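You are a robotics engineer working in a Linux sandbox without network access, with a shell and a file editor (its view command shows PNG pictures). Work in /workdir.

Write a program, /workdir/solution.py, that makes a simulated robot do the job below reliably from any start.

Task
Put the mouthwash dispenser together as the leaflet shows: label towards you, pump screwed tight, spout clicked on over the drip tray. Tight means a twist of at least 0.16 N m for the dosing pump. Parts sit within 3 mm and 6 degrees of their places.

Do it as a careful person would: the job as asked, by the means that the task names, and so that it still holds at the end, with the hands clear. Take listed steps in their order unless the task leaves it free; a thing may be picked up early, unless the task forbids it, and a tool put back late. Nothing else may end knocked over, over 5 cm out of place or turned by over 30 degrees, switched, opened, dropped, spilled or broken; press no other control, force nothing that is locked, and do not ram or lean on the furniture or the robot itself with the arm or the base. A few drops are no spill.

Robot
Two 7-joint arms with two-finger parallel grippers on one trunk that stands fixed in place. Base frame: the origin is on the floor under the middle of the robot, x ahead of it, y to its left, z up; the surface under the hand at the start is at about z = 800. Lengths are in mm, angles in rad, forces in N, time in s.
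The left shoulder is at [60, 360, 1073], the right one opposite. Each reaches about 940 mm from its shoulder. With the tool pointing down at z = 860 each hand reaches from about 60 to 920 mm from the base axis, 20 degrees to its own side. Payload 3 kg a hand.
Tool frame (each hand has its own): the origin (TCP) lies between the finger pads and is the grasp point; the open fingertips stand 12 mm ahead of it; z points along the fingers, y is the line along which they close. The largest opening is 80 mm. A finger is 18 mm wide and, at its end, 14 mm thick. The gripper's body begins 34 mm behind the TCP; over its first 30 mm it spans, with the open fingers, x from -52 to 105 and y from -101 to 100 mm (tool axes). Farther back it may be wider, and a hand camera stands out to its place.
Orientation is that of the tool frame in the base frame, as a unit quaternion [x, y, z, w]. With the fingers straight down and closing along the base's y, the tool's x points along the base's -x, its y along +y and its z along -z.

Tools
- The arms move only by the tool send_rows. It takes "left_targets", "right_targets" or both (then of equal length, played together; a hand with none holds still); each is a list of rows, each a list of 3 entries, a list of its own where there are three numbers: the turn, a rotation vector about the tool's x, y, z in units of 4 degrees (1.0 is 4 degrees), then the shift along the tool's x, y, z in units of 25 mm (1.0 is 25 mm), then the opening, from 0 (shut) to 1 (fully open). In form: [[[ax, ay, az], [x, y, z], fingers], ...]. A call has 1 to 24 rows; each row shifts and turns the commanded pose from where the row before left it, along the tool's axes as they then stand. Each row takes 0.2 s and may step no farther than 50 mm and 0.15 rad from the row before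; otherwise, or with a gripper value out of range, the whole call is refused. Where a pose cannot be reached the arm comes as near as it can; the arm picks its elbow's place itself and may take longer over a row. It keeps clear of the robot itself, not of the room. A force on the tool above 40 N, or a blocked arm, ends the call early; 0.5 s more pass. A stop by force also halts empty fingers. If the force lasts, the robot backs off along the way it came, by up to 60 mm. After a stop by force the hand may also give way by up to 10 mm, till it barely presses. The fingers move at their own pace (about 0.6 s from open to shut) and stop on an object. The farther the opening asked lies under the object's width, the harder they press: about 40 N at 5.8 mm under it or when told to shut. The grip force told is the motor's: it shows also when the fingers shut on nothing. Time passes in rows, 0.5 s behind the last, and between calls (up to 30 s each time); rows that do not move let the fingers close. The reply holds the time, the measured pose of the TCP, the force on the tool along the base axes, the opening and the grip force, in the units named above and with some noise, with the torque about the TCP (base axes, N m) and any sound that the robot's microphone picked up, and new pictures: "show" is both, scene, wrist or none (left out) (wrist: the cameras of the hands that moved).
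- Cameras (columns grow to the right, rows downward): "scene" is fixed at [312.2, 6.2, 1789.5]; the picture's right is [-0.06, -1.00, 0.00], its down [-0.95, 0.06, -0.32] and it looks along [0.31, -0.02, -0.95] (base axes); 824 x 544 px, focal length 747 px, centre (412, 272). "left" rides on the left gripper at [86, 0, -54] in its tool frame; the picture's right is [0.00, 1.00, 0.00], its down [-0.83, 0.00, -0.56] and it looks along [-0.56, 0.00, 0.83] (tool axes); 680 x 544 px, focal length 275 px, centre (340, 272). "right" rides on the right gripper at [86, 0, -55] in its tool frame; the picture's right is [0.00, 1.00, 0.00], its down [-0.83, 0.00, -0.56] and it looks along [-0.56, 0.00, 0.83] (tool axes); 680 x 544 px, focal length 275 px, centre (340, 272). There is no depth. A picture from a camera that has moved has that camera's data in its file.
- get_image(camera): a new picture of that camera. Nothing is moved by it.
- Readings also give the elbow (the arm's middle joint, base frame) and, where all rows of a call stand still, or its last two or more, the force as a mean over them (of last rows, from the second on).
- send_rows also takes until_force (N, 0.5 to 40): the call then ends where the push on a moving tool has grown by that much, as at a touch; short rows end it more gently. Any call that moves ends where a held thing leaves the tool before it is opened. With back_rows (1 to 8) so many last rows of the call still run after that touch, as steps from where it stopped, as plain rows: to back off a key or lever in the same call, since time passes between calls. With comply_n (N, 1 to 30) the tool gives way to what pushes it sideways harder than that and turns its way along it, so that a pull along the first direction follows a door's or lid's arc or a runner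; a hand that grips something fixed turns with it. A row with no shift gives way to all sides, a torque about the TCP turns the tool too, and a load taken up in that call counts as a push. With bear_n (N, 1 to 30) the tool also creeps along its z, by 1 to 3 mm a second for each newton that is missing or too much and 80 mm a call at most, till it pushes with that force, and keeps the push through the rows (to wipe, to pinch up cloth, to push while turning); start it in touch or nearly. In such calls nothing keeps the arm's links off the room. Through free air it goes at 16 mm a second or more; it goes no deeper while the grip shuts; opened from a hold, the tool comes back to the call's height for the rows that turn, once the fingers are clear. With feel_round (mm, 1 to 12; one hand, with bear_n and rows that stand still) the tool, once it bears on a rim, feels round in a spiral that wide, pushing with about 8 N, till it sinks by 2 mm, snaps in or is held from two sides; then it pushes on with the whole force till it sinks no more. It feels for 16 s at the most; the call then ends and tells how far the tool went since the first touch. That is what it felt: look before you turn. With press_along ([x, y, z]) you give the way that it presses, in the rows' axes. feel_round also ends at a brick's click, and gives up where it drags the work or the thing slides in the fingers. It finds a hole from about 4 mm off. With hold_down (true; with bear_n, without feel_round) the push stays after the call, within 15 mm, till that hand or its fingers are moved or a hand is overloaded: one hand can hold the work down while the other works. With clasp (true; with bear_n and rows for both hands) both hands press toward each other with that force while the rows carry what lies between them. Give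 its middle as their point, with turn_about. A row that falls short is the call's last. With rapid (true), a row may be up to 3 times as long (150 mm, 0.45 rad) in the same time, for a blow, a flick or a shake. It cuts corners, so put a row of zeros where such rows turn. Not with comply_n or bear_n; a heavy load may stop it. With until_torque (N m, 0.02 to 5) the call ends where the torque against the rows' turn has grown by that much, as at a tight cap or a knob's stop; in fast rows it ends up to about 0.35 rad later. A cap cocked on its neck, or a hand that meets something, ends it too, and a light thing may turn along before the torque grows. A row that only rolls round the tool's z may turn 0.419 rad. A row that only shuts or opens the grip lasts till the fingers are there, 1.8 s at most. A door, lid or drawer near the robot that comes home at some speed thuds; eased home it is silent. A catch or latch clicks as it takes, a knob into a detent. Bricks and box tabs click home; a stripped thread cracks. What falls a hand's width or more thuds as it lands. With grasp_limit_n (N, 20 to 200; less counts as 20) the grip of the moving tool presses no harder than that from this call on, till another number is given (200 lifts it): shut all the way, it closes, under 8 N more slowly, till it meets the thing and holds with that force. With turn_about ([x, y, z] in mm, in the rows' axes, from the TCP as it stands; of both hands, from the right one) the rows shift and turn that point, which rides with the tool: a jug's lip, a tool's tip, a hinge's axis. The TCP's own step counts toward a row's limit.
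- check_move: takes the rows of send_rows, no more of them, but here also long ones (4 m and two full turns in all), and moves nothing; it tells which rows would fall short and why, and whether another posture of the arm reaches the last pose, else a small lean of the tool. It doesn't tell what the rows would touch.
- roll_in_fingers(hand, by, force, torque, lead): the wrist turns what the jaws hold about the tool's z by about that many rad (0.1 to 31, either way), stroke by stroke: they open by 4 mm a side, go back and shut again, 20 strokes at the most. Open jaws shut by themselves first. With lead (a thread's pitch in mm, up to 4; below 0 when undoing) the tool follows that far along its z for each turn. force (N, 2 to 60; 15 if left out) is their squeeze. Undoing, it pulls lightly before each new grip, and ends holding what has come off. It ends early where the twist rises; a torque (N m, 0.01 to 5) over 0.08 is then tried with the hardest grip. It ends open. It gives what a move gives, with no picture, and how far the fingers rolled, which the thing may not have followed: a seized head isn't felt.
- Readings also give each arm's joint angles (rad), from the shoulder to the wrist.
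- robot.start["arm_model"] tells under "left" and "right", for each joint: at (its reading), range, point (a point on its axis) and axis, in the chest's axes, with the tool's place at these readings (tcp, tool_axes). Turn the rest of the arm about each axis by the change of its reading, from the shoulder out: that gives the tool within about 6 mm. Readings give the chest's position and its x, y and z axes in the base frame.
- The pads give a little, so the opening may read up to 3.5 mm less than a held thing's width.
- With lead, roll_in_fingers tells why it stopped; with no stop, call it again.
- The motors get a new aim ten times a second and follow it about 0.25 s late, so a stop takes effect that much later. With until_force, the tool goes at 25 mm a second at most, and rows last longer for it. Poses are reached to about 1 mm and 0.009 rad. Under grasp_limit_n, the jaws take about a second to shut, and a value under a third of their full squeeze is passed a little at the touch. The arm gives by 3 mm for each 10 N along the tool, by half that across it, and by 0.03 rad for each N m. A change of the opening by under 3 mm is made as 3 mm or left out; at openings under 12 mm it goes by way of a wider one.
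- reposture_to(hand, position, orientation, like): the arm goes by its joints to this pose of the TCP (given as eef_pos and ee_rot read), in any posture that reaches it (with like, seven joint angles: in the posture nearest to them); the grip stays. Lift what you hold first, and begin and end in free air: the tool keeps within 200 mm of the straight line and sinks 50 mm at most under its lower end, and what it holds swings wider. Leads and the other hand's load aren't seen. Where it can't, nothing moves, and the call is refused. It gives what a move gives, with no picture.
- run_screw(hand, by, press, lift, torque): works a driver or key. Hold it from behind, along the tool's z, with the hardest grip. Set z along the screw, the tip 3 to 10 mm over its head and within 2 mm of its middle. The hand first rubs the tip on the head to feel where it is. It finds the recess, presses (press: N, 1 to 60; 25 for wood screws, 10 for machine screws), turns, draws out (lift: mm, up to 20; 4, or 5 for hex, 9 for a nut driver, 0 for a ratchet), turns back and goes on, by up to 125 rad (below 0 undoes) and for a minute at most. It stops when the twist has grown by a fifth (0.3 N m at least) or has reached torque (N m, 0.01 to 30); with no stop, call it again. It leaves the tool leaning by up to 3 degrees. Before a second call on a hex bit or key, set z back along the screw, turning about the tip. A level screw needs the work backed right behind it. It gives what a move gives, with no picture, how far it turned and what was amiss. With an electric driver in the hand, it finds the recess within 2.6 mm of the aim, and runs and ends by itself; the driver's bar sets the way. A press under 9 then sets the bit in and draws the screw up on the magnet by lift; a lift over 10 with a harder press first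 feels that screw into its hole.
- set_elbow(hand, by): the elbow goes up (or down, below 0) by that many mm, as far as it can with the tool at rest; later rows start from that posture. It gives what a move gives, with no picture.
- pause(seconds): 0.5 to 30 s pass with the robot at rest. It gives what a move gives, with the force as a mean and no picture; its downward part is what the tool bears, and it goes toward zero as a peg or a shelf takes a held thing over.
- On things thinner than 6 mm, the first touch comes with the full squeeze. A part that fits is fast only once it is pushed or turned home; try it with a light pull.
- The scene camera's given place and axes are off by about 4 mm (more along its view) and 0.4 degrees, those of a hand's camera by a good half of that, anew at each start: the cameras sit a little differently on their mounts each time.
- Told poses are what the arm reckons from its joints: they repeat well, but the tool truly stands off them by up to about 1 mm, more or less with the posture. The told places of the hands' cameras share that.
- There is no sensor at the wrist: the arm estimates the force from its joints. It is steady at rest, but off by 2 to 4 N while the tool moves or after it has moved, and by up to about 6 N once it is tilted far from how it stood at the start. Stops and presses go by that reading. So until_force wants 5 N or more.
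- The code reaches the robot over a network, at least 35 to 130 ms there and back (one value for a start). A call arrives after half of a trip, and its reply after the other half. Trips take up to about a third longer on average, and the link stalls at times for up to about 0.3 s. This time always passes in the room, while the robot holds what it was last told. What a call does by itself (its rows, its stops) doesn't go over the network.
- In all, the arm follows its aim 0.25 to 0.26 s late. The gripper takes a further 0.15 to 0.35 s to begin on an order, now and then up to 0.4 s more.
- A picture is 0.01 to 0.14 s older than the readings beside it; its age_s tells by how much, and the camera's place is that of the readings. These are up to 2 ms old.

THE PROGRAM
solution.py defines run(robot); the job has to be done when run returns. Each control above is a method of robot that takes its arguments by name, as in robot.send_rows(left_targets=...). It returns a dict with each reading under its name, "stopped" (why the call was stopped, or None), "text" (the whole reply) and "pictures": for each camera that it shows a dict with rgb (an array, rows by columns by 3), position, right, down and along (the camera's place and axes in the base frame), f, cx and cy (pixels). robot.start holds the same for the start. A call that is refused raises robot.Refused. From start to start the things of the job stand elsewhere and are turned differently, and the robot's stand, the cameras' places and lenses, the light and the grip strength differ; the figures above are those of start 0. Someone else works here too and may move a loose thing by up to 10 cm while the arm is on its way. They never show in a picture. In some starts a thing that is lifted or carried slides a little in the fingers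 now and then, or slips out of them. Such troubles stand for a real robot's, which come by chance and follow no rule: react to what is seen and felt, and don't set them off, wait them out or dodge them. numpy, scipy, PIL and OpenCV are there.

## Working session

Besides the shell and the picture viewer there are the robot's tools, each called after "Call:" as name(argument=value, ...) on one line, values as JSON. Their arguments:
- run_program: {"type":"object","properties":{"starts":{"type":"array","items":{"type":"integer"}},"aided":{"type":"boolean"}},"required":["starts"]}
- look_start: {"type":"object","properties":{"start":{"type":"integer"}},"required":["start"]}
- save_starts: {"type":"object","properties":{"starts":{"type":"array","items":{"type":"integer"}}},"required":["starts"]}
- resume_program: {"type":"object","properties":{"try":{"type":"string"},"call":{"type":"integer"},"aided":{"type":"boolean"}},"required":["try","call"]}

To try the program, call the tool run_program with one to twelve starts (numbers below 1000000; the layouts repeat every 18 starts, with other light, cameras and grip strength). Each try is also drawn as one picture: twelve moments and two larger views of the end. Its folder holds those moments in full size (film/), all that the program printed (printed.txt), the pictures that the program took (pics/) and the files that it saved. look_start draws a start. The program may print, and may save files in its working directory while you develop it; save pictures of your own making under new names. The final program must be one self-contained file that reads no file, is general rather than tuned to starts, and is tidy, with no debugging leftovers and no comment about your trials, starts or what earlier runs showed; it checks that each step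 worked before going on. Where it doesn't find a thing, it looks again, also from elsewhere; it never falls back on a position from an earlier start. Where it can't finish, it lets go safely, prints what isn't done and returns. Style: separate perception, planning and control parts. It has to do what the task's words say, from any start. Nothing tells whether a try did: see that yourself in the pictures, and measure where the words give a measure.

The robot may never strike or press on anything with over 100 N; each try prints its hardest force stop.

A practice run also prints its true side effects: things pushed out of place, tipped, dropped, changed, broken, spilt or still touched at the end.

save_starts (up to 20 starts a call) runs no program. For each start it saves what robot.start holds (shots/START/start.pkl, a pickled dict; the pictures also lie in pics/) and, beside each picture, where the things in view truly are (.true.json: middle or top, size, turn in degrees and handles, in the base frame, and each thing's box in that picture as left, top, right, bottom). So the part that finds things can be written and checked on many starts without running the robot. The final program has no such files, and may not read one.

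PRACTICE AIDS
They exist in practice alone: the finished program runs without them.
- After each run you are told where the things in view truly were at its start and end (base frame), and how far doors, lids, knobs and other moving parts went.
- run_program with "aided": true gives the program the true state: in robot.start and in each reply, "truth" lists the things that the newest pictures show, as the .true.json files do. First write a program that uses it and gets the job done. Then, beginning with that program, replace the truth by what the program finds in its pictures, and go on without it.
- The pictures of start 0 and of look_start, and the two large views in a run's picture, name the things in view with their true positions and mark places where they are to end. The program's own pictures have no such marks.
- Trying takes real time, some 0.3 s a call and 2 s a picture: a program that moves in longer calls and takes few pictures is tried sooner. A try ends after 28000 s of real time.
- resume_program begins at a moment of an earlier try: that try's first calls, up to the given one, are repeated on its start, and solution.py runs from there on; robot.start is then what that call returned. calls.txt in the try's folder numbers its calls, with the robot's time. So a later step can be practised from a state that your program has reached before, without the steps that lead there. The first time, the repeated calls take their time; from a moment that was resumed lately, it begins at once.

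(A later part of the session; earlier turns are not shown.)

```bash
cd /workdir && cat src/d_scene.py
```

```text
# ======================================================================================
# Perception: what is where
# ======================================================================================

TABLE_HEIGHT = 800.0
WORK_AREA = np.array([270, 430])     # half sizes, round the board's middle
SPARE_SPOTS = [(-215, -110), (-215, 110), (-45, 205)]     # on and by the board, in its frame
MEETING_SPOTS = [(-120, y, z) for y in (-140, 0, 140) for z in (110, 160, 220)]
NEAR = 280.0                         # from this far a camera shows a part well
CERTAIN, CONVINCING, DOUBTFUL = 0.65, 0.45, 0.33   # agreements: no need to search on, found, and gone if under

# How high over its seat a part may stand and count as set in; the spout sinks further as it clicks.
SEATED_WITHIN = {TRAY: 2.2, GRATE: 2.5, BOTTLE: 2.5, PUMP: 2.5, SPOUT: 4.0}

# How far a fit may move a thing: mm along x, y, z and rad about them. IN_JAWS is in the tool's axes.
LOOSE = (6, 6, 5, 0.2, 0.2, 0.2)
LEVEL = (6, 6, 0.4, 0.006, 0.006, 0.1)
IN_JAWS = (4, 1.5, 4, 0.1, 0.15, 0.1)
SNUG = (0.4, 0.4, 0.4, 0.015, 0.015, 0.015)
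SEATED = (0.25, 0.25, 0.25, 0.004, 0.004, 0.01)

# How a thing may have moved in the jaws, the likeliest first: turns (degrees about the tool's axes) and a shift.
SLIDES = [(lattice((0, 10, 0), 2.5), 7), (lattice((9, 3, 9), 3), 2), (lattice((0, 60, 0), 5), 20),
          (lattice((36, 24, 36), 12), 6)]


def mosaic(maps, unseen=0.0):
    """The weighted mean of (map, weight) pairs from several views."""
    values, weights = np.array(maps).transpose(1, 0, 2, 3)
    return (np.sum(values * weights, 0) + 0.04 * unseen) / (np.sum(weights, 0) + 0.04)


def canonical(kind, T):
    """Of the poses that look the same, a round thing's with its y level and a square one's with the least yaw."""
    if kind.symmetry == 0 and tilt_of(T) > 30 * DEG:
        across = unit(np.cross(Z, T[:3, 2]))
        return pose(T[:3, 3], np.c_[np.cross(across, T[:3, 2]), across, T[:3, 2]])
    return T


@dataclass
class Sighting:
    pose: np.ndarray
    agreement: float
    weight: float         # grows with the length of the edges that agree


class Scene:
    """Where the things of the job are, kept up to date from every new view."""

    def __init__(self):
        self.poses = {}                # a thing that is held or was never seen has none
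        self.missing = {kind: [] for kind in (STAND, *PARTS)}   # things to be found, with the views since they went
        self.seated = {}               # for each part that is in its seat, its pose in the frame of what it sits on
        self.faces = np.zeros((4, 2))  # for each side of the bottle: how much of it looked pale, and how much was seen

    @property
    def board(self):
        return self.poses[BOARD]

    def obstacles(self, *but):
        boxes = SURROUNDINGS.at(self.board)
        for kind, T in self.poses.items():
            if kind not in but:
                boxes += kind.boxes.at(T)
        return boxes

    def covers(self, but):
        things = [(kind.shape, T) for kind, T in self.poses.items() if kind not in (but, BOARD, *self.missing)]
        return [(HOLDER, self.board), (LEAFLET, self.board), *things]

    def floor(self, places):
        on_board = (np.abs(carry(inverse(self.board), places)[..., :2]) < BOARD_HALF).all(-1)
        return self.board[2, 3] + BOARD_TOP * on_board

    def clearest(self, kind, T, views, count=4):
        """The views that would show the most of a thing at this pose."""
        shown = [view.edges(kind.shape, T, self.covers(kind)).lengths.sum() for view in views]
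        return [views[k] for k in np.argsort(shown)[::-1][:count] if shown[k] > 60]

    def find_board(self, views):
        ground = level_grid((700, 0), (450, 650), 5.0, TABLE_HEIGHT + BOARD_TOP)
        flat = mosaic([from_above(view, BOARD.colour, ground) for view in views], unseen=0.5)
        response, yaws = likeness(flat, blob_filter(footprint(BOARD, 5.0), 2), np.arange(-60, 61, 4) * DEG)
        guesses = []
        for cell in peaks(response, ground, 2):
            poses = [upright((*ground[cell][:2], TABLE_HEIGHT), yaws[cell] + a * DEG) for a in range(-4, 5)]
            guesses += search(BOARD.shape, poses, lattice((25, 25, 0), 5), views, grain=3, count=1)
        if not guesses:
            return False
        T, score = best_fit(BOARD, guesses, views, (10, 10, 3, 0.003, 0.003, 0.05))
        if score > 0.25:
            self.poses[BOARD] = T
        return BOARD in self.poses

    def calibrate(self, views):
        """Finds how the cameras are turned on the hands, from views of the board and the stand from many sides."""
        leeway = (10, 10, 3, 0.002, 0.002, 0.05)
        board = fit(BOARD.shape, self.board, views, leeway, spreads=(6, 4, 3, 2))
        stand = upright(self.poses[STAND][:3, 3], yaw_of(self.poses[STAND]))
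        stand = search(STAND.shape, [stand], lattice((4, 4, 4), 1.0), views, count=1)[0]
        self.poses[BOARD], self.poses[STAND] = fit_with_lenses((BOARD.shape, STAND.shape), (board, stand), views, leeway)

    def proposals(self, kind, views):
        """Places in the work area that look like the thing from above, the likeliest first."""
        cell = 1.0 if kind.slots else 2.0
        lying = resting(kind, kind.rests[0], self.board[:3, 3], self.board[2, 3] + BOARD_TOP)
        height = carry(lying, kind.slots[0][0] if kind.slots else kind.shape.middle)[2]
        ground = level_grid(self.board[:2, 3], WORK_AREA, cell, height)
        maps = [from_above(view, kind.colour, ground, self.covers(kind)) for view in views]
        image, yaws = footprint(kind, cell), np.arange(0, 360 / max(kind.symmetry, 1), 8) * DEG
        if kind.colour == "pale":
            outline, slack = contrast(image, 2), np.ones((int(14 / cell),) * 2)
            outline /= np.abs(outline).sum()
            yaws = yaws[yaws < np.pi] if kind.slots else yaws
            response = mosaic([(cv2.dilate(likeness(np.tanh(contrast(flat, 2) / 0.04) * (seen > 0), outline, yaws)[0],
                                           slack), seen) for flat, seen in maps])
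            response = cv2.GaussianBlur(response, (0, 0), 3 / cell)
        else:
            response = likeness(mosaic(maps), blob_filter(image, 6), yaws)[0]
        probes = np.tile(np.eye(4), (60 * 90, 1, 1))
        probes[:, :3, 3] = cv2.resize(ground, (60, 90)).reshape(-1, 3)
        probes[:, 2, 3] = self.board[2, 3] + 22
        free = Boxes.spanning((-np.ones(3), np.ones(3))).at(probes).gap(self.obstacles(kind), 2) > 1
        response *= cv2.resize(free.reshape(90, 60).astype(np.float32), response.shape[::-1]) ** 2
        return [ground[cell] for cell in peaks(response, ground, 4)]

    def sighting(self, kind, guesses, views):
        """The best of these guesses, fitted; it counts for less if it hovers or is sunk into something."""
        views, covers = self.clearest(kind, guesses[0], views), self.covers(kind)
        if not views:
            return Sighting(guesses[0], 0.0, 0.0)
        T, score = best_fit(kind, guesses, views, LOOSE, covers)
        if not self.sits(kind, T):
            score -= 0.04 * max(abs(kind.boxes.at(T).gap(self.obstacles(kind))[0]) - 3.5, 0)
        length = np.mean([view.edges(kind.shape, T, covers).spans.sum() for view in views])
        return Sighting(T, score, (score - DOUBTFUL) * length)

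    def let_down(self, kind, rots, place, reach):
        """For a thing turned in each of these ways: a pose at the place, and shifts that lay it on what is about."""
        half, cell = reach + kind.shape.radius + 3, 1.5
        heights = self.obstacles(kind).tops(level_grid(place[:2], (half, half), cell, 0)[..., :2])
        spots, poses, shifts = lattice((reach, reach, 0), 3), [], []
        for rot in rots:
            T = resting(kind, rot, place, 0)
            points = carry(T, kind.shape.points[::len(kind.shape.points) // 150 + 1])
            cells = ((points[:, :2] + spots[:, None, :2] - place[:2] + half) / cell + 0.5).astype(int)
            lifts = (heights[cells[..., 1], cells[..., 0]] - points[:, 2]).max(1)
            poses.append(shifted(T, Z * np.median(lifts)))
            shifts.append(spots + Z * np.clip(lifts - np.median(lifts), -70, 70)[:, None])
        return poses, np.array(shifts)

    def examine(self, kind, place, rests, views):
        """The best sighting of a thing that lies near a place in about one of these ways."""
        rots = [turn(Z * yaw * DEG) @ rest for rest in rests
                for yaw in range(0, 360 // max(kind.symmetry * (abs(rest[2, 2]) > 0.999), 1), 10)]
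        poses, shifts = self.let_down(kind, rots, place, 0.45 * kind.shape.radius + 12)
        near, covers, guesses = self.clearest(kind, poses[0], views, 3), self.covers(kind), []
        tilts = [np.zeros(3)] + [turn(Z * a * DEG) @ X * 12 * DEG for a in range(0, 360, 45)]
        for T in search(kind.shape, poses, shifts, near, covers, 2, 2 + (len(rests) > 1), 20) if near else ():
            tilted = [nudged(T, np.r_[0, 0, 0, tilt + Z * a * DEG], kind.shape.middle)
                      for tilt in tilts for a in (-4, 4)]
            guesses += [T, *search(kind.shape, tilted, lattice((6, 6, 4), 2) * (1, 1, 2), near, covers, count=1)]
        return self.sighting(kind, guesses or poses[:1], views)

    def sightings(self, kind, views):
        """Ever more thorough searches: in its seat, lying as usual, lying in another way, leaning on something."""
        places = self.proposals(kind, views)
        if kind in self.poses:
            places.insert(0, carry(self.poses[kind], kind.shape.middle))
        if self.can_seat(kind):
            places += [carry(self.poses[STAND], SEATS[part][1]) for part in (TRAY, BOTTLE)]
            yield self.sighting(kind, self.seats(kind)[:1], views)
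        for place in places:
            yield self.examine(kind, place, kind.rests[:1], views)
        for place in places if len(kind.rests) > 1 else ():
            yield self.examine(kind, place, kind.rests[1:], views)

    def find(self, kind):
        """Searches the views for a missing thing; a doubtful sighting is kept as a place to look at."""
        views, found = self.missing[kind][-8:], []
        for sighting in self.sightings(kind, views):
            found.append(sighting)
            if sighting.agreement > CERTAIN:
                break
        best = max(found, key=lambda sighting: sighting.weight, default=None)
        if best is None or best.agreement < DOUBTFUL:
            return False
        middle = carry(best.pose, kind.shape.middle)
        if len(kind.rests) > 1:
            best = max(best, self.examine(kind, middle, kind.rests[1:], views), key=lambda sighting: sighting.weight)
        close = sum(np.linalg.norm(view.camera[:3, 3] - middle) < NEAR for view in views)
        if best.agreement < (CONVINCING if close > 2 else CERTAIN):
            self.poses[kind] = canonical(kind, best.pose)
            return False
        self.put(kind, best.pose)
        if kind is BOTTLE:
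            self.faces[:] = 0
            for view in views:
                self.read_label(view)
        return True

    def put(self, kind, T):
        """Notes a thing's pose, and with it those of the parts that sit on it."""
        self.poses[kind] = canonical(kind, T)
        self.missing.pop(kind, None)
        for part, on_parent in self.seated.items():
            if SEATS[part][0] is kind:
                self.put(part, T @ on_parent)

    def lose(self, kind, views=()):
        """Marks a thing and the parts that sit on it as missing; their last poses are still kept clear of."""
        self.missing[kind] = list(views)
        self.seated.pop(kind, None)
        for part in [part for part in self.seated if SEATS[part][0] is kind]:
            self.lose(part, views)

    def observe(self, view):
        for views in self.missing.values():
            views.append(view)
        for kind in (STAND, *PARTS):
            if kind in self.poses and kind not in self.missing:
                self.track(kind, view)
        if BOTTLE in self.poses and BOTTLE not in self.missing:
            self.read_label(view)

    def shown(self, kind, view):
        """The share of a thing's edges that a view shows from near by."""
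        T, eye = self.poses[kind], view.camera[:3, 3]
        if np.linalg.norm(carry(T, kind.shape.middle) - eye) > NEAR:
            return 0.0
        facing = kind.shape.showing(carry(inverse(T), eye))
        return len(view.edges(kind.shape, T, self.covers(kind)).points) / max(len(facing), 1)

    def track(self, kind, view):
        """Refines a thing's pose by a new view, or notices that it has gone."""
        fixed = kind is STAND or kind in self.seated
        if self.shown(kind, view) < (0.25 if fixed else 0.6):
            return
        T, score = refit(kind, self.poses[kind], view, *((SEATED, LEVEL) if fixed else (SNUG, LOOSE)),
                         self.covers(kind))
        if score >= DOUBTFUL:
            if kind not in self.seated or np.linalg.norm(T[:3, 3] - self.poses[kind][:3, 3]) < 2:
                self.put(kind, T)
        elif kind not in self.seated:
            self.lose(kind, [view])

    def confirm(self, views):
        """Checks the seated parts against fresh views; one that they don't bear out is counted missing."""
        for kind in PARTS:
            if kind in self.seated and (agreement(kind, self.poses[kind], views, self.covers(kind)) or 1) < DOUBTFUL:
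                self.lose(kind, views)

    def in_jaws(self, kind, expected, view):
        """A held thing's pose in the tool frame, or None if the view doesn't show it there."""
        axes, covers = view.tool[:3, :3], self.covers(kind)
        T, score = refit(kind, view.tool @ expected, view, SNUG, IN_JAWS, covers, axes)
        for turns, reach in SLIDES:
            if score < CERTAIN:
                poses = [view.tool @ pose(rot=turn(vector * DEG)) @ inverse(view.tool) @ T for vector in turns]
                shifts = lattice((reach, 0, reach), max(reach / 8, 1), axes)
                guesses = search(kind.shape, poses, shifts, [view], covers, 0.7, 3, 4.0)
                rival = best_fit(kind, guesses, [view], IN_JAWS, covers, axes)
                if rival[1] > score + 0.06:
                    T, score = rival
        return inverse(view.tool) @ T if score > DOUBTFUL else None

    def read_label(self, view):
        """Notes which sides of the bottle look pale, and turns its pose so that the label is on its -x side."""
        for k in range(4):
            T = self.poses[BOTTLE] @ upright((0, 0, 0), k * np.pi / 2)
            points = carry(T, LABEL)
            facing = np.dot(unit(points.mean(0) - view.camera[:3, 3]), T[:3, 0])
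            columns, rows = view.project(points[view.sees(points, self.covers(BOTTLE))])[0].round().astype(int).T
            if facing > 0.25:
                self.faces[k] += facing * np.array([np.sum(view.features[rows, columns, 1] > -0.25), len(rows)])
        k = self.label_side()
        if k:
            self.seated.pop(BOTTLE, None)
            self.poses[BOTTLE] = self.poses[BOTTLE] @ upright((0, 0, 0), k * np.pi / 2)
            self.faces = np.roll(self.faces, -k, axis=0)

    def label_side(self):
        """The side of the bottle that carries the label, or None while that is unclear."""
        pale, seen = self.faces.T
        share = np.where(seen > 4, pale / np.maximum(seen, 1), np.nan)
        labelled, bare = np.flatnonzero(share > 0.5), np.flatnonzero(share < 0.25)
        if len(labelled) == 1:
            return labelled[0]
        return 6 - bare.sum() if len(bare) == 3 else None

    def seats(self, kind):
        """The poses in which a part may be set into the dispenser; the pump's are before it is screwed down."""
        parent, offset = SEATS[kind]
        place, yaw = carry(self.poses[parent], offset), yaw_of(self.poses[STAND])
        if kind is GRATE:
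            yaw += wrap(yaw_of(self.poses[TRAY]) - yaw, np.pi / 2)
        turns = {TRAY: range(0, 360, 90), PUMP: range(0, 360, 15), SPOUT: [-90]}.get(kind, [0])
        return [upright(place + Z * THREAD_LENGTH * (kind is PUMP), yaw + a * DEG) for a in turns]

    def off_seat(self, kind, T):
        """How far a pose is from the part's seat: sideways, upwards, and the angle."""
        seat = min(self.seats(kind), key=lambda seat: apart(seat, T)[1])
        offset = carry(T, kind.shape.middle) - carry(seat, kind.shape.middle)
        return np.linalg.norm(offset[:2]), offset[2], apart(seat, T)[1] if kind.symmetry else tilt_of(T)

    def can_seat(self, kind):
        """Whether what a part sits on is in its place."""
        return kind in SEATS and STAND not in self.missing and SEATS[kind][0] in (STAND, *self.seated)

    def sits(self, kind, T):
        if not self.can_seat(kind):
            return False
        sideways, upwards, angle = self.off_seat(kind, T)
        return sideways < 3.5 and -THREAD_LENGTH - 4 < upwards < SEATED_WITHIN[kind] and angle < 4.5 * DEG

    def accept(self, kind, sunk=0.0):
        """Counts a part as seated from now on, this far under where it is set in."""
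        seat = min(self.seats(kind), key=lambda seat: apart(seat, self.poses[kind])[1])
        if kind is SPOUT:
            seat = upright(seat[:3, 3], yaw_of(self.poses[kind]))
        self.seated[kind] = inverse(self.poses[SEATS[kind][0]]) @ shifted(seat, -Z * sunk)

    def dropped(self, kind, T):
        """Where a thing that falls from this pose is to be looked for."""
        return self.let_down(kind, [T[:3, :3] if kind.symmetry else kind.rests[0]], carry(T, kind.shape.middle), 0)[0][0]

    def spare_places(self, kind, rests, yaws=range(0, 360, 30)):
        """Poses in which a part could be left lying in one of these ways, well clear of everything."""
        places, obstacles = carry(self.board, [(*spot, 0) for spot in SPARE_SPOTS]), self.obstacles(kind)
        poses = np.array([resting(kind, tipped(Z, yaw) @ rest, place, self.floor(place))
                          for place in places for rest in rests for yaw in yaws])
        low, high = (kind.boxes.at(pose(Z * rise) @ poses).gap(obstacles) for rise in (0, 30))
        return list(poses[(low > -4) & (high > 24)])
```

```bash
cd /workdir && cat src/e_planning.py src/f_control.py
```

```text
# ======================================================================================
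# Planning: reach, grips, destinations and routes
# ======================================================================================

DOWN = np.diag([-1.0, 1.0, -1.0])
ROW_SHIFT, ROW_TURN = 32.0, 0.14
JAW_ROOM = 10.0           # how much wider than a thing the jaws stand on their way to it
MOST_LEAN = 66 * DEG      # at the table; in free air a hand may lie level
REGRIP_COST = 9.0


def pointing_down(position, yaw=0.0, lean=0.0):
    """A tool pose; a positive lean turns the fingers towards the camera's side."""
    return pose(position, turn(Z * yaw) @ turn(Y * lean) @ DOWN)


def drawn_back(T, distance):
    return T @ pose((0, 0, -distance))


def heading(T):
    """The turn of a tool about the vertical, whatever its lean."""
    return np.arctan2(-T[..., 1, 0] - T[..., 0, 1], T[..., 1, 1] - T[..., 0, 0])


class Arm:
    """An arm's kinematics, from the robot's own model of it."""

    def __init__(self, hand, start):
        model = start["arm_model"][hand]
        chest = pose(start["chest position"], np.array(start["chest axes"], float).T)
        self.hand, self.side = hand, 1 if hand == "left" else -1
        self.at, self.limits = np.array(model["at"], float), np.array(model["range"], float)
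        self.limits[3, 0] = 0.65  # an elbow straighter than this is at full stretch
        self.points, self.axes = carry(chest, model["point"]), unit(model["axis"]) @ chest[:3, :3].T
        self.tool = chest @ pose(model["tcp"], Rotation.from_matrix(np.array(model["tool_axes"]).T).as_matrix())
        self.home = pointing_down((self.points[0, 0] + 330, self.points[0, 1] * 1.1, 1100), -self.side * 30 * DEG)

    def forward(self, angles):
        """Tool poses, joint points and joint axes for rows of joint angles."""
        T, points, axes = np.tile(np.eye(4), (len(angles), 1, 1)), [], []
        for point, axis, change in zip(self.points, self.axes, (angles - self.at).T):
            points.append(T[:, :3, :3] @ point + T[:, :3, 3])
            axes.append(T[:, :3, :3] @ axis)
            joint = np.tile(np.eye(4), (len(angles), 1, 1))
            joint[:, :3, :3] = Rotation.from_rotvec(change[:, None] * axis).as_matrix()
            joint[:, :3, 3] = point - joint[:, :3, :3] @ point
            T = T @ joint
        return T @ self.tool, np.stack(points, 1), np.stack(axes, 1)

    def bearing(self, T):
        offset = T[..., :2, 3] - self.points[0, :2]
        return np.arctan2(offset[..., 1], offset[..., 0])

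    def plain_heading(self, T, last_joint):
        """The heading, in whole turns, that a tool pointing straight down at this place would have."""
        return (heading(self.tool) + self.bearing(T) - self.bearing(self.tool)
                + np.sign(self.axes[6, 2]) * (last_joint - self.at[6]))

    def winding(self, T, last_joint):
        """The tool's heading counted in whole turns, as the last joint makes it."""
        plain = self.plain_heading(T, last_joint)
        return plain + wrap(heading(T) - plain)

    def solve(self, tools):
        """Joint angles with the elbow up for tool poses, and which of these poses they reach."""
        angles = np.tile([0, 0.3, 0, 1.8, 0, 1.0, self.limits[6].mean()], (len(tools), 1))
        angles[:, 0] = np.sign(self.axes[0, 2]) * self.bearing(tools)
        angles[:, 6] += np.sign(self.axes[6, 2]) * wrap(heading(tools) - self.plain_heading(tools, angles[:, 6]))
        for _ in range(22):
            reached, points, axes = self.forward(angles)
            miss = np.c_[(tools[:, :3, 3] - reached[:, :3, 3]) / 400,
                         turn_vector(tools[:, :3, :3] @ reached[:, :3, :3].transpose(0, 2, 1))]
            rates = np.concatenate([np.cross(axes, reached[:, None, :3, 3] - points) / 400, axes], 2)
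            drift = np.zeros_like(angles)
            drift[:, 2] = -0.5 * angles[:, 2]
            spread = rates.transpose(0, 2, 1)
            step = drift + (rates @ np.linalg.solve(spread @ rates + 1e-3 * np.eye(6),
                                                    miss[..., None] - spread @ drift[..., None]))[..., 0]
            step *= np.minimum(1, 0.4 / (np.abs(step).max(1, keepdims=True) + 1e-9))
            angles = np.clip(angles + step, *self.limits.T)
        return angles, np.abs(miss).max(1) < 0.005

    def strain(self, tools, obstacles):
        """The cost of holding the tool at these poses; endless where the arm can't or would touch something."""
        if not len(tools):
            return np.zeros(0)
        angles, reached = self.solve(tools)
        room = np.minimum(angles - self.limits[:, 0], self.limits[:, 1] - angles)
        _, points, axes = self.forward(angles)
        wrist, forearm, across = points[:, 5], points[:, 3] - points[:, 5], axes[:, 5]
        centres = np.stack([wrist + share * forearm + side * across
                            for share, side in ((0, 0), (0, 75), (0, -75), (0.3, 55), (0.3, -55), (0.6, 0))], 1)
        links = Boxes(centres, np.tile(np.eye(3), (*centres.shape[:2], 1, 1)), np.full((6, 3), 52.0))
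        fine = reached & (room.min(1) > 0.1) & (links.gap(obstacles) > 8)
        return np.where(fine, np.sum((np.maximum(0.4 - room, 0) / 0.2) ** 2, 1), np.inf)


@dataclass(eq=False)
class Grip:
    tool: np.ndarray      # the tool's pose in the thing's frame
    width: float
    cost: float = 0.0

    @property
    def opening(self):
        return min(self.width + JAW_ROOM, FULL_OPENING)

    def seats(self, kind):
        """Whether it is firm enough to seat the thing with."""
        return self.width > 20 or kind not in (PUMP, SPOUT)

    def boxes(self, back=0):
        """The open hand, this far before the grip."""
        return (HAND_BOXES + finger_boxes(self.opening)).at(drawn_back(self.tool, back))


def pinches(spots, yaws, leans, width, cost=0.0, frame=np.eye(4)):
    """Grips from above whose fingertips reach down to the given spots, at each yaw and lean (degrees)."""
    grips = []
    for spot, yaw, lean in itertools.product(spots, np.array(yaws) * DEG, np.array(leans) * DEG):
        fingertip_depth = 12 * np.cos(lean) + 9 * abs(np.sin(lean))
        grips.append(Grip(frame @ pointing_down(spot + fingertip_depth * Z, yaw, lean), width, cost + abs(lean)))
    return grips


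def usual_grips():
    square, both = (0, 90, 180, 270), (0, 180)
    slight, wide = (0, -12, 12, -24, 24), (0, -12, 12, -24, 24, -36, 36, -48, 48)

    tray = pinches([(0, 0, 10)], square, wide, 55.5)
    for yaw in square:
        tray += pinches([(0, 26.4, 8)], both, slight, 3, 4, upright((0, 0, 0), yaw * DEG))

    grate = pinches([(20.9, 0, 8.8)], (90, 270), wide, 2.6) + pinches([(20.9, 0, 8.8)], both, wide, 24, 4)

    bottle = [Grip(pointing_down((0, 0, 84 - 24 * (lean / 90) ** 2), yaw * DEG, lean * DEG), 51.5)
              for yaw in square for lean in range(-90, 91, 15)]
    bottle += pinches([(0, 0, 98)], range(0, 360, 30), (0, -20, 20), 26.5, 2)

    pump = [Grip(drawn_back(pointing_down((0, 0, 96.5), (half_turn + roll) * DEG, sign * slant * DEG), back), 35.4,
                 abs(roll) / 10 + (sign > 0) * 0.5 + (back - 2) / 4)
            for half_turn, sign in ((0, -1), (180, 1)) for slant in range(30, 121, 10)
            for roll, back in ((0, 2), (0, 7), (12, 7), (-12, 7))]
    for roll in (0, -15, 15):
        lying = pose(rot=tipped(Z, roll) @ tipped(Y, -90))
        for half_turn, sign in ((0, 1), (180, -1)):
            pump += pinches([(72, 0, -7)], [half_turn], sign * np.array([20, 5, -10, -25, -40]), 16.2, 5, lying)
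        pump += pinches([(40, 0, -5), (22, 0, -4)], both, wide, 5.2, 8, lying)

    fan = [half_turn + yaw for half_turn in both for yaw in (0, -19, 19, -38, 38)]
    spout = pinches([(0, 0, 5)], fan, slight, 29.5) + pinches([(0, 0, 10)], fan, wide, 29.5, 1)
    for grip in spout:
        grip.cost += 2 * abs(grip.tool[0, 1])
    spout += pinches([(32, 0, 9), (45, 0, 10), (58, 0, 10.5)], both, wide, 10.2, 6)
    return {TRAY: tray, GRATE: grate, BOTTLE: bottle, PUMP: pump, SPOUT: spout}


def all_round(kind, spots, lines, width, backs=(0, 5, 9)):
    """Grips that close along one of these lines through one of these spots, from every side that has room."""
    grips = []
    for spot, line, sign, angle, back in itertools.product(spots, lines, (1, -1), range(0, 360, 15), backs):
        grips.append(Grip(drawn_back(pose(spot, turn_between(Y, sign * line) @ tipped(Y, angle)), back), width,
                          3 + back / 5))
    room = (HAND_BOXES + finger_boxes(grips[0].opening)).at(np.array([grip.tool for grip in grips])).gap(kind.boxes)
    return [grip for grip, gap in zip(grips, room) if gap > 0.5]


def odd_grips():
    """Grips for things that have fallen over."""
    fan = [tipped(Z, yaw) @ Y for yaw in (0, -35, 35)]
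    return {
        TRAY: all_round(TRAY, [(0, 0, 11)], (X, Y), 55.5, (4, 10)),
        GRATE: (all_round(GRATE, [(-12, 0, 1.4), (0, 0, 1.4), (12, 0, 1.4)], [Y], 48.8, (2, 8))
                + all_round(GRATE, [(-16, 0, 1.4), (0, 16, 1.4), (0, -16, 1.4)], [Z], 2.8, [0])
                + all_round(GRATE, [(20.9, 0, 15)], [X], 2.6, (0, 5))),
        BOTTLE: all_round(BOTTLE, [(0, 0, 25), (0, 0, 45), (0, 0, 65)], (X, Y), 51.5, (3, 12)),
        PUMP: (all_round(PUMP, [(0, 0, 96.5)], [Y], 35.4, (2, 7)) + all_round(PUMP, [(0, 0, 76)], [Y], 16.2, (0, 6))
               + all_round(PUMP, [(0, 0, 15), (0, 0, 40)], [Y], 5.2, (0, 6))),
        SPOUT: (all_round(SPOUT, [(0, 0, 15)], fan, 29.5) + all_round(SPOUT, [(0, 0, 11)], [Z], 22, (3, 8))
                + all_round(SPOUT, [(0, 0, 2)], [*fan, X], 16, (0, 5))
                + all_round(SPOUT, [(32, 0, 17), (45, 0, 17), (58, 0, 17)], [Y], 10.2)
                + all_round(SPOUT, [(32, 0, 17), (50, 0, 17)], [tipped(X, 58) @ Y, tipped(X, -58) @ Y], 8.8, (0, 5))
                + all_round(SPOUT, [(32, 0, 17), (50, 0, 17)], [Z], 6, (0, 5)))}


GRIPS, ODD_GRIPS = usual_grips(), odd_grips()


def visit_cost(arm, tools, openings, obstacles, most_lean=MOST_LEAN):
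    """The cost of bringing the open hand to each of these poses and away again; endless where it can't be."""
    lean = np.arccos(np.clip(-tools[:, 2, 2], -1, 1))
    cost = np.where(lean < most_lean, (lean / (32 * DEG)) ** 2, np.inf)
    for back in (0, 12, 25, 45, 70):
        for opening in np.unique(openings):
            k = np.flatnonzero(np.isfinite(cost) & (openings == opening))
            there = drawn_back(tools[k], back)
            body = HAND_BOXES.at(there).gap(obstacles)
            fingers = finger_boxes(opening).at(there).gap(obstacles)
            crowding = (np.maximum(14 - body, 0) / 6) ** 2 + (np.maximum(4 - fingers, 0) / 2.5) ** 2
            cost[k] += np.where((body > 3.5) & (fingers > 0.9), crowding / (1 + back / 10), np.inf)
    for back in (0, 70):
        k = np.flatnonzero(np.isfinite(cost))
        cost[k] += arm.strain(drawn_back(tools[k], back), obstacles) / (1 + back / 70)
    return cost


def cost_table(arm, places, grips, obstacles):
    """The cost of each grip (columns) on a thing at each place (rows)."""
    if not len(places) or not grips:
        return np.full((len(places), len(grips)), np.inf)
    tools = np.array(places)[:, None] @ np.array([grip.tool for grip in grips])
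    openings = np.tile([grip.opening for grip in grips], len(places))
    return visit_cost(arm, tools.reshape(-1, 4, 4), openings, obstacles).reshape(len(places), len(grips))


@dataclass(eq=False)
class Hold:
    arm: Arm
    grip: Grip
    tool: np.ndarray      # the tool's pose in the thing's frame before the jaws shut
    opening: float
    cost: float


# Tighter and skewed ways onto a grip, as (turn of the tool, jaw room); a light thing lines up as the jaws shut.
MAKESHIFTS = [(np.eye(4), 6.0)] + [
    (pose(rot=tipped(X, cant) @ tipped(Z, skew)), JAW_ROOM + 4)
    for cant, skew in ((0, 20), (0, -20), (14, 0), (-14, 0), (14, 14), (14, -14), (-14, 14), (-14, -14))]


def holds_on(kind, T, arms, obstacles):
    """The holds with which a thing can be taken where it lies, the cheapest first."""
    plain, holds = [(np.eye(4), JAW_ROOM)], []
    for grips, ways, penalty in ((GRIPS, plain, 0), (ODD_GRIPS, plain, 0), (GRIPS, MAKESHIFTS, 6),
                                 (ODD_GRIPS, MAKESHIFTS, 6)):
        trials = [(grip, grip.tool @ skew, min(grip.width + room, FULL_OPENING))
                  for grip in grips[kind] for skew, room in ways]
        _, tools, openings = map(np.array, zip(*trials))
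        holds += [Hold(arm, *trial, trial[0].cost + cost + penalty) for arm in arms
                  for trial, cost in zip(trials, visit_cost(arm, T @ tools, openings, obstacles)) if np.isfinite(cost)]
        if sum(hold.cost < REGRIP_COST for hold in holds) > 2 and (grips is ODD_GRIPS or lies_as_usual(kind, T)):
            break
    return sorted(holds, key=lambda hold: hold.cost)


def lies_as_usual(kind, T):
    return angle_between(T[2, :3], kind.rests[0][2]) < 25 * DEG


@dataclass
class Transfer:
    hold: Hold
    cost: float
    goal: np.ndarray = None   # where the thing is put down,
    seating: bool = False     # whether that is its seat,
    taker: Hold = None        # or else how the other hand takes it over


def transfers(kind, holds, seats, spare_places, arms, obstacles):
    """Ways to get a thing onto its seat, the cheapest first; some set it down or hand it over for a new grip."""
    def onward(places, extra, seating):
        found = []
        for arm in arms:
            own = [hold for hold in holds if hold.arm is arm and (hold.grip.seats(kind) or not seating)][:150]
            table = cost_table(arm, places, [hold.grip for hold in own], obstacles) + np.reshape(extra, (-1, 1))
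            found += [Transfer(hold, hold.cost + column[k], places[k], seating) for hold, column in zip(own, table.T)
                      for k in np.argsort(column)[:3] if np.isfinite(column[k])]
        return found

    def best(options):
        return min((option.cost for option in options), default=np.inf)

    options = onward(seats, np.zeros(len(seats)), True)
    if best(options) > REGRIP_COST:
        places, grips = spare_places(kind.rests[:1]), GRIPS[kind]
        own = np.array([grip.cost + 2 * REGRIP_COST * (not grip.seats(kind)) for grip in grips])
        to_seat = [np.minimum(cost_table(arm, seats, grips, obstacles).min(0), 2 * REGRIP_COST) + own for arm in arms]
        good = np.flatnonzero(own < 1.5)
        to_go = np.hstack([cost_table(arm, places, [grips[k] for k in good], obstacles) + costs[good]
                           for arm, costs in zip(arms, to_seat)])
        options += onward(places, np.minimum(to_go.min(1), 2 * REGRIP_COST) + REGRIP_COST, False)
        if best(options) > 2 * REGRIP_COST:
            takers = [Hold(arm, grip, grip.tool, grip.opening, cost)
                      for arm, costs in zip(arms, to_seat) for grip, cost in zip(grips, costs)]
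            options += [option for hold in holds[:80] for option in handovers(hold, takers)]
    if not options:
        options = onward(spare_places(kind.rests[1:]), 0, False)
    return sorted(options, key=lambda option: option.cost)


def handovers(hold, takers):
    """The best ways for the other hand to take a held thing over without the two hands touching."""
    takers = [taker for taker in takers if taker.arm is not hold.arm]
    giver = hold.grip.boxes(0) + hold.grip.boxes(20) + hold.grip.boxes(50)
    gaps = np.full(len(takers), np.inf)
    for opening, back in itertools.product({taker.opening for taker in takers}, (0, 20, 50)):
        k = [k for k, taker in enumerate(takers) if taker.opening == opening]
        tools = drawn_back(np.array([takers[j].tool for j in k]), back)
        gaps[k] = np.minimum(gaps[k], (HAND_BOXES + finger_boxes(opening)).at(tools).gap(giver))
    options = [Transfer(hold, hold.cost + taker.cost + 2 * REGRIP_COST + (max(15 - gap, 0) / 4) ** 2, taker=taker)
               for taker, gap in zip(takers, gaps) if gap > 5]
    return sorted(options, key=lambda option: option.cost)[:4]


def meetings(giver, taker, places, obstacles):
    """Poses of a thing in free air at which one hold can pass it to the other, the best first."""
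    rots = Rotation.random(3000, random_state=0).as_matrix()
    awkward = 0
    for hold in (giver, taker):
        along = rots @ hold.tool[:3, 2]
        awkward = awkward + np.sum((along - unit((0.3, -hold.arm.side, -0.6))) ** 2, 1)
    middle = (giver.tool[:3, 3] + taker.tool[:3, 3]) / 2
    poses = np.array([pose(place - rot @ middle, rot) for place in places for rot in rots[np.argsort(awkward)[:80]]])
    cost = poses[:, 2, 3] / 25
    for hold in (giver, taker):
        cost = cost + visit_cost(hold.arm, poses @ hold.tool, np.full(len(poses), hold.opening), obstacles, 110 * DEG)
    return [poses[k] for k in np.argsort(cost)[:8] if np.isfinite(cost[k])]


def vantages(arm, eye, target, distance, yaw, lean, obstacles):
    """Tool poses from which the camera has the target in clear view, the nearest to the yaw and lean first."""
    sight = eye + distance * tipped(Y, -20) @ Z
    changes = np.array(list(itertools.product(range(-180, 180, 15), range(-30, 31, 10)))) * DEG - (0, lean)
    tools = np.array([pointing_down(target, yaw + a, lean + b) @ pose(-sight) for a, b in changes])
    cost = arm.strain(tools, obstacles) + np.sum((changes / (20 * DEG, 15 * DEG)) ** 2, 1)
    cost[(HAND_BOXES + finger_boxes(FULL_OPENING)).at(tools).gap(obstacles) < 20] = np.inf
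    return [(cost[k], tools[k]) for k in np.argsort(cost)[:6] if np.isfinite(cost[k])]


def sweep(A, B, heading_change=None, shift=ROW_SHIFT):
    """Poses one row apart from A (left out) to B; the heading changes the short way unless told otherwise."""
    def lean_of(T):
        return turn_vector(turn_between(-Z, T[:3, 2]))

    if heading_change is None:
        heading_change = wrap(heading(B) - heading(A))
    lean, lean_change = lean_of(A), lean_of(B) - lean_of(A)
    angle = np.hypot(np.linalg.norm(lean_change), heading_change) * 1.2
    count = int(max(np.linalg.norm(B[:3, 3] - A[:3, 3]) / shift, angle / ROW_TURN)) + 1
    shares = np.arange(1, count + 1)[:, None] / count
    poses = np.tile(np.eye(4), (count, 1, 1))
    poses[:, :3, 3] = A[:3, 3] + shares * (B[:3, 3] - A[:3, 3])
    poses[:, :3, :3] = (Rotation.from_rotvec(lean + shares * lean_change)
                        * Rotation.from_rotvec(Z * (heading(A) + shares * heading_change))).as_matrix() @ DOWN
    return poses


def routes(arm, start, last_joint, goal, boxes, obstacles):
    """Clear ways to a tool pose, the best first; each is a list of legs, (pose to go to, change of heading)."""
    change = arm.winding(goal, arm.solve(goal[None])[0][0, 6]) - arm.winding(start, last_joint)
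    ways = []
    for leave, arrive in itertools.product((0, 70), repeat=2):
        a, b = drawn_back(start, leave), drawn_back(goal, arrive)
        ways.append([a, a, b, b, goal])
        for rise, near, far in itertools.product((0, 25, 50, 90, 140), (0, 90), (0, 90)):
            top = max(a[2, 3], b[2, 3]) + rise
            ways.append([a, shifted(a, (-near, 0, top - a[2, 3])), shifted(b, (-far, 0, top - b[2, 3])), b, goal])
    lengths = [sum(apart(a, b)[0] for a, b in zip([start, *way], way)) for way in ways]
    end_gaps = boxes.at(np.array([start, goal])).gap(obstacles)
    found = []
    for k in np.argsort(lengths):
        if len(found) >= 3 and lengths[k] > min(cost for cost, _ in found):
            break
        steps = [(a, b, angle) for a, b, angle in zip([start, *ways[k]], ways[k], (0, 0, change, 0, 0))
                 if apart(a, b)[0] > 0.01 or angle]
        poses = np.concatenate([start[None], *(sweep(*step, shift=8) for step in steps)])
        gaps = boxes.at(poses).gap(obstacles)
        from_ends = np.linalg.norm(poses[:, None, :3, 3] - (start[:3, 3], goal[:3, 3]), axis=2)
        needed = np.minimum(4, (end_gaps - 1.5 + 0.04 * from_ends).min(1))
        wanted = np.minimum(20, (end_gaps + 0.5 * from_ends).min(1))
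        if (gaps >= needed).all() and np.isfinite(arm.strain(poses[from_ends.min(1) > 20][::4], obstacles)).all():
            shortfall = np.maximum(wanted - gaps, 0)
            found.append((lengths[k] + 20 * shortfall.max() + shortfall.sum(), [step[1:] for step in steps]))
    return [legs for _, legs in sorted(found, key=lambda item: item[0])]


# ======================================================================================
# Control: one hand's moves, grip and looks
# ======================================================================================

TURN_UNIT, SHIFT_UNIT, MOST_ROWS = 4 * DEG, 25.0, 24
TOUCH = 6.0               # N
STIFFNESS = 1.6           # N for each mm that the hand is told to go into something


class Setback(Exception):
    """A step didn't work out. The scene is looked at again and the step is planned anew."""


class Hand:
    def __init__(self, robot, name):
        self.robot, self.name, self.reply = robot, name, robot.start
        self.arm = Arm(name, robot.start)
        self.lens = Lens(inverse(self.tool) @ camera_pose(robot.start["pictures"][name]))
        self.opening = FULL_OPENING
        self.emptied = False  # whether what the jaws held has left them,
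        self.snapped = False  # and whether something has snapped, since they were last worked

    def reading(self, what):
        return np.array(self.reply[f"{self.name}_{what}"], float)

    @property
    def tool(self):
        return pose(self.reading("eef_pos"), Rotation.from_quat(self.reading("ee_rot")).as_matrix())

    @property
    def width(self):
        return float(self.reading("gripper_width"))

    @property
    def boxes(self):
        return HAND_BOXES + finger_boxes(max(self.width, self.opening))

    def call(self, control, **arguments):
        try:
            return getattr(self.robot, control)(**arguments)
        except self.robot.Refused as refusal:
            raise Setback(f"the robot refused a move: {refusal}") from None

    def rows(self, poses):
        steps = [inverse(A) @ B for A, B in zip([self.tool, *poses], poses)]
        return [[(turn_vector(step[:3, :3]) / TURN_UNIT).tolist(), (step[:3, 3] / SHIFT_UNIT).tolist(),
                 self.opening / FULL_OPENING] for step in steps]

    def send(self, poses, **options):
        """Plays one row for each pose; tells why the hand was stopped, or None."""
        rows = self.rows(poses)
        for first in range(0, len(rows), MOST_ROWS):
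            self.reply = self.call("send_rows", **{f"{self.name}_targets": rows[first:first + MOST_ROWS]}, **options)
            self.snapped |= "snap" in str(self.reply.get("heard"))
            if self.reply["stopped"]:
                self.emptied |= "left the tool" in self.reply["stopped"]
                break
        return self.reply["stopped"]

    def reaches(self, poses):
        """Whether the robot says that the hand can follow these poses."""
        sample = [poses[k] for k in np.unique(np.linspace(0, len(poses) - 1, MOST_ROWS).round().astype(int))]
        return "fall short" not in self.call("check_move", **{f"{self.name}_targets": self.rows(sample)})["text"]

    def path(self, legs, shift=ROW_SHIFT):
        """The poses of a route's rows, with a halt at the end of each leg."""
        poses = [self.tool]
        for goal, heading_change in legs:
            poses += [*sweep(poses[-1], goal, heading_change, shift), goal]
        return poses[1:]

    def follow(self, poses):
        stopped = self.send(poses)
        if stopped:
            raise Setback(f"the {self.name} hand was stopped: {stopped}")
        distance, angle = apart(self.tool, poses[-1])
        if distance > 5 or angle > 3 * DEG:
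            raise Setback(f"the {self.name} hand fell short by {distance:.0f} mm")

    def move(self, goal, shift=12.0):
        self.follow(self.path([(goal, None)], shift))

    def settle(self, goal):
        """Makes up for what a move has left of the way."""
        for _ in range(3):
            distance, angle = apart(self.tool, goal)
            if distance < 0.25 and angle < 0.3 * DEG:
                break
            self.move(goal)

    def feel(self, goal, shift=4.0, force=TOUCH):
        """Moves slowly towards the goal till it touches something; an early touch has to be felt twice."""
        left = np.inf
        while self.send(self.path([(goal, None)], shift), until_force=force) and not self.emptied:
            left, before = apart(self.tool, goal)[0], left
            if left < 5 or left > before - 1.5:
                return True
        return False

    def feel_round(self, width):
        """Bears down and feels round in a spiral for the opening under what it holds."""
        down = self.tool[:3, :3].T @ -Z
        self.send([self.tool] * 2, bear_n=8, feel_round=width, press_along=down.tolist())

    def press(self, most):
        """Pushes straight down, harder and harder, till something snaps; tells whether it did."""
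        pushed = 0.0
        while not self.snapped and self.reading("ft_force")[2] < most and pushed < 1.5 * most / STIFFNESS:
            step = 2.5 if self.reading("ft_force")[2] < 12 else 1.2
            pushed += step
            if self.send([shifted(self.tool, -Z * step)] * 3):
                return self.snapped
        self.send(self.path([(shifted(self.tool, Z * max(self.reading("ft_force")[2], 0) / STIFFNESS), None)], 5))
        return self.snapped

    def screw(self, turns, torque):
        """Rolls what is between the jaws clockwise; tells whether the twist rose to the torque."""
        self.reply = self.call("roll_in_fingers", hand=self.name, by=turns * 2 * np.pi, force=15, torque=torque,
                               lead=THREAD_PITCH)
        self.opening = self.width
        return "torque asked for" in (self.reply["stopped"] or "")

    def jaws(self, opening):
        self.opening = float(np.clip(opening, 0, FULL_OPENING))
        self.send([self.tool])
        self.emptied = self.snapped = False

    def view(self):
        view = View(self.reply["pictures"][self.name], self.reading("eef_pos"), self.width, self.lens)
        if self.lens.quality < 0.75 and self.width > FULL_OPENING - 1:
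            self.lens.calibrate(view, self.width)
        return view

    def look(self):
        self.send([self.tool], show="wrist")
        return self.view()
```

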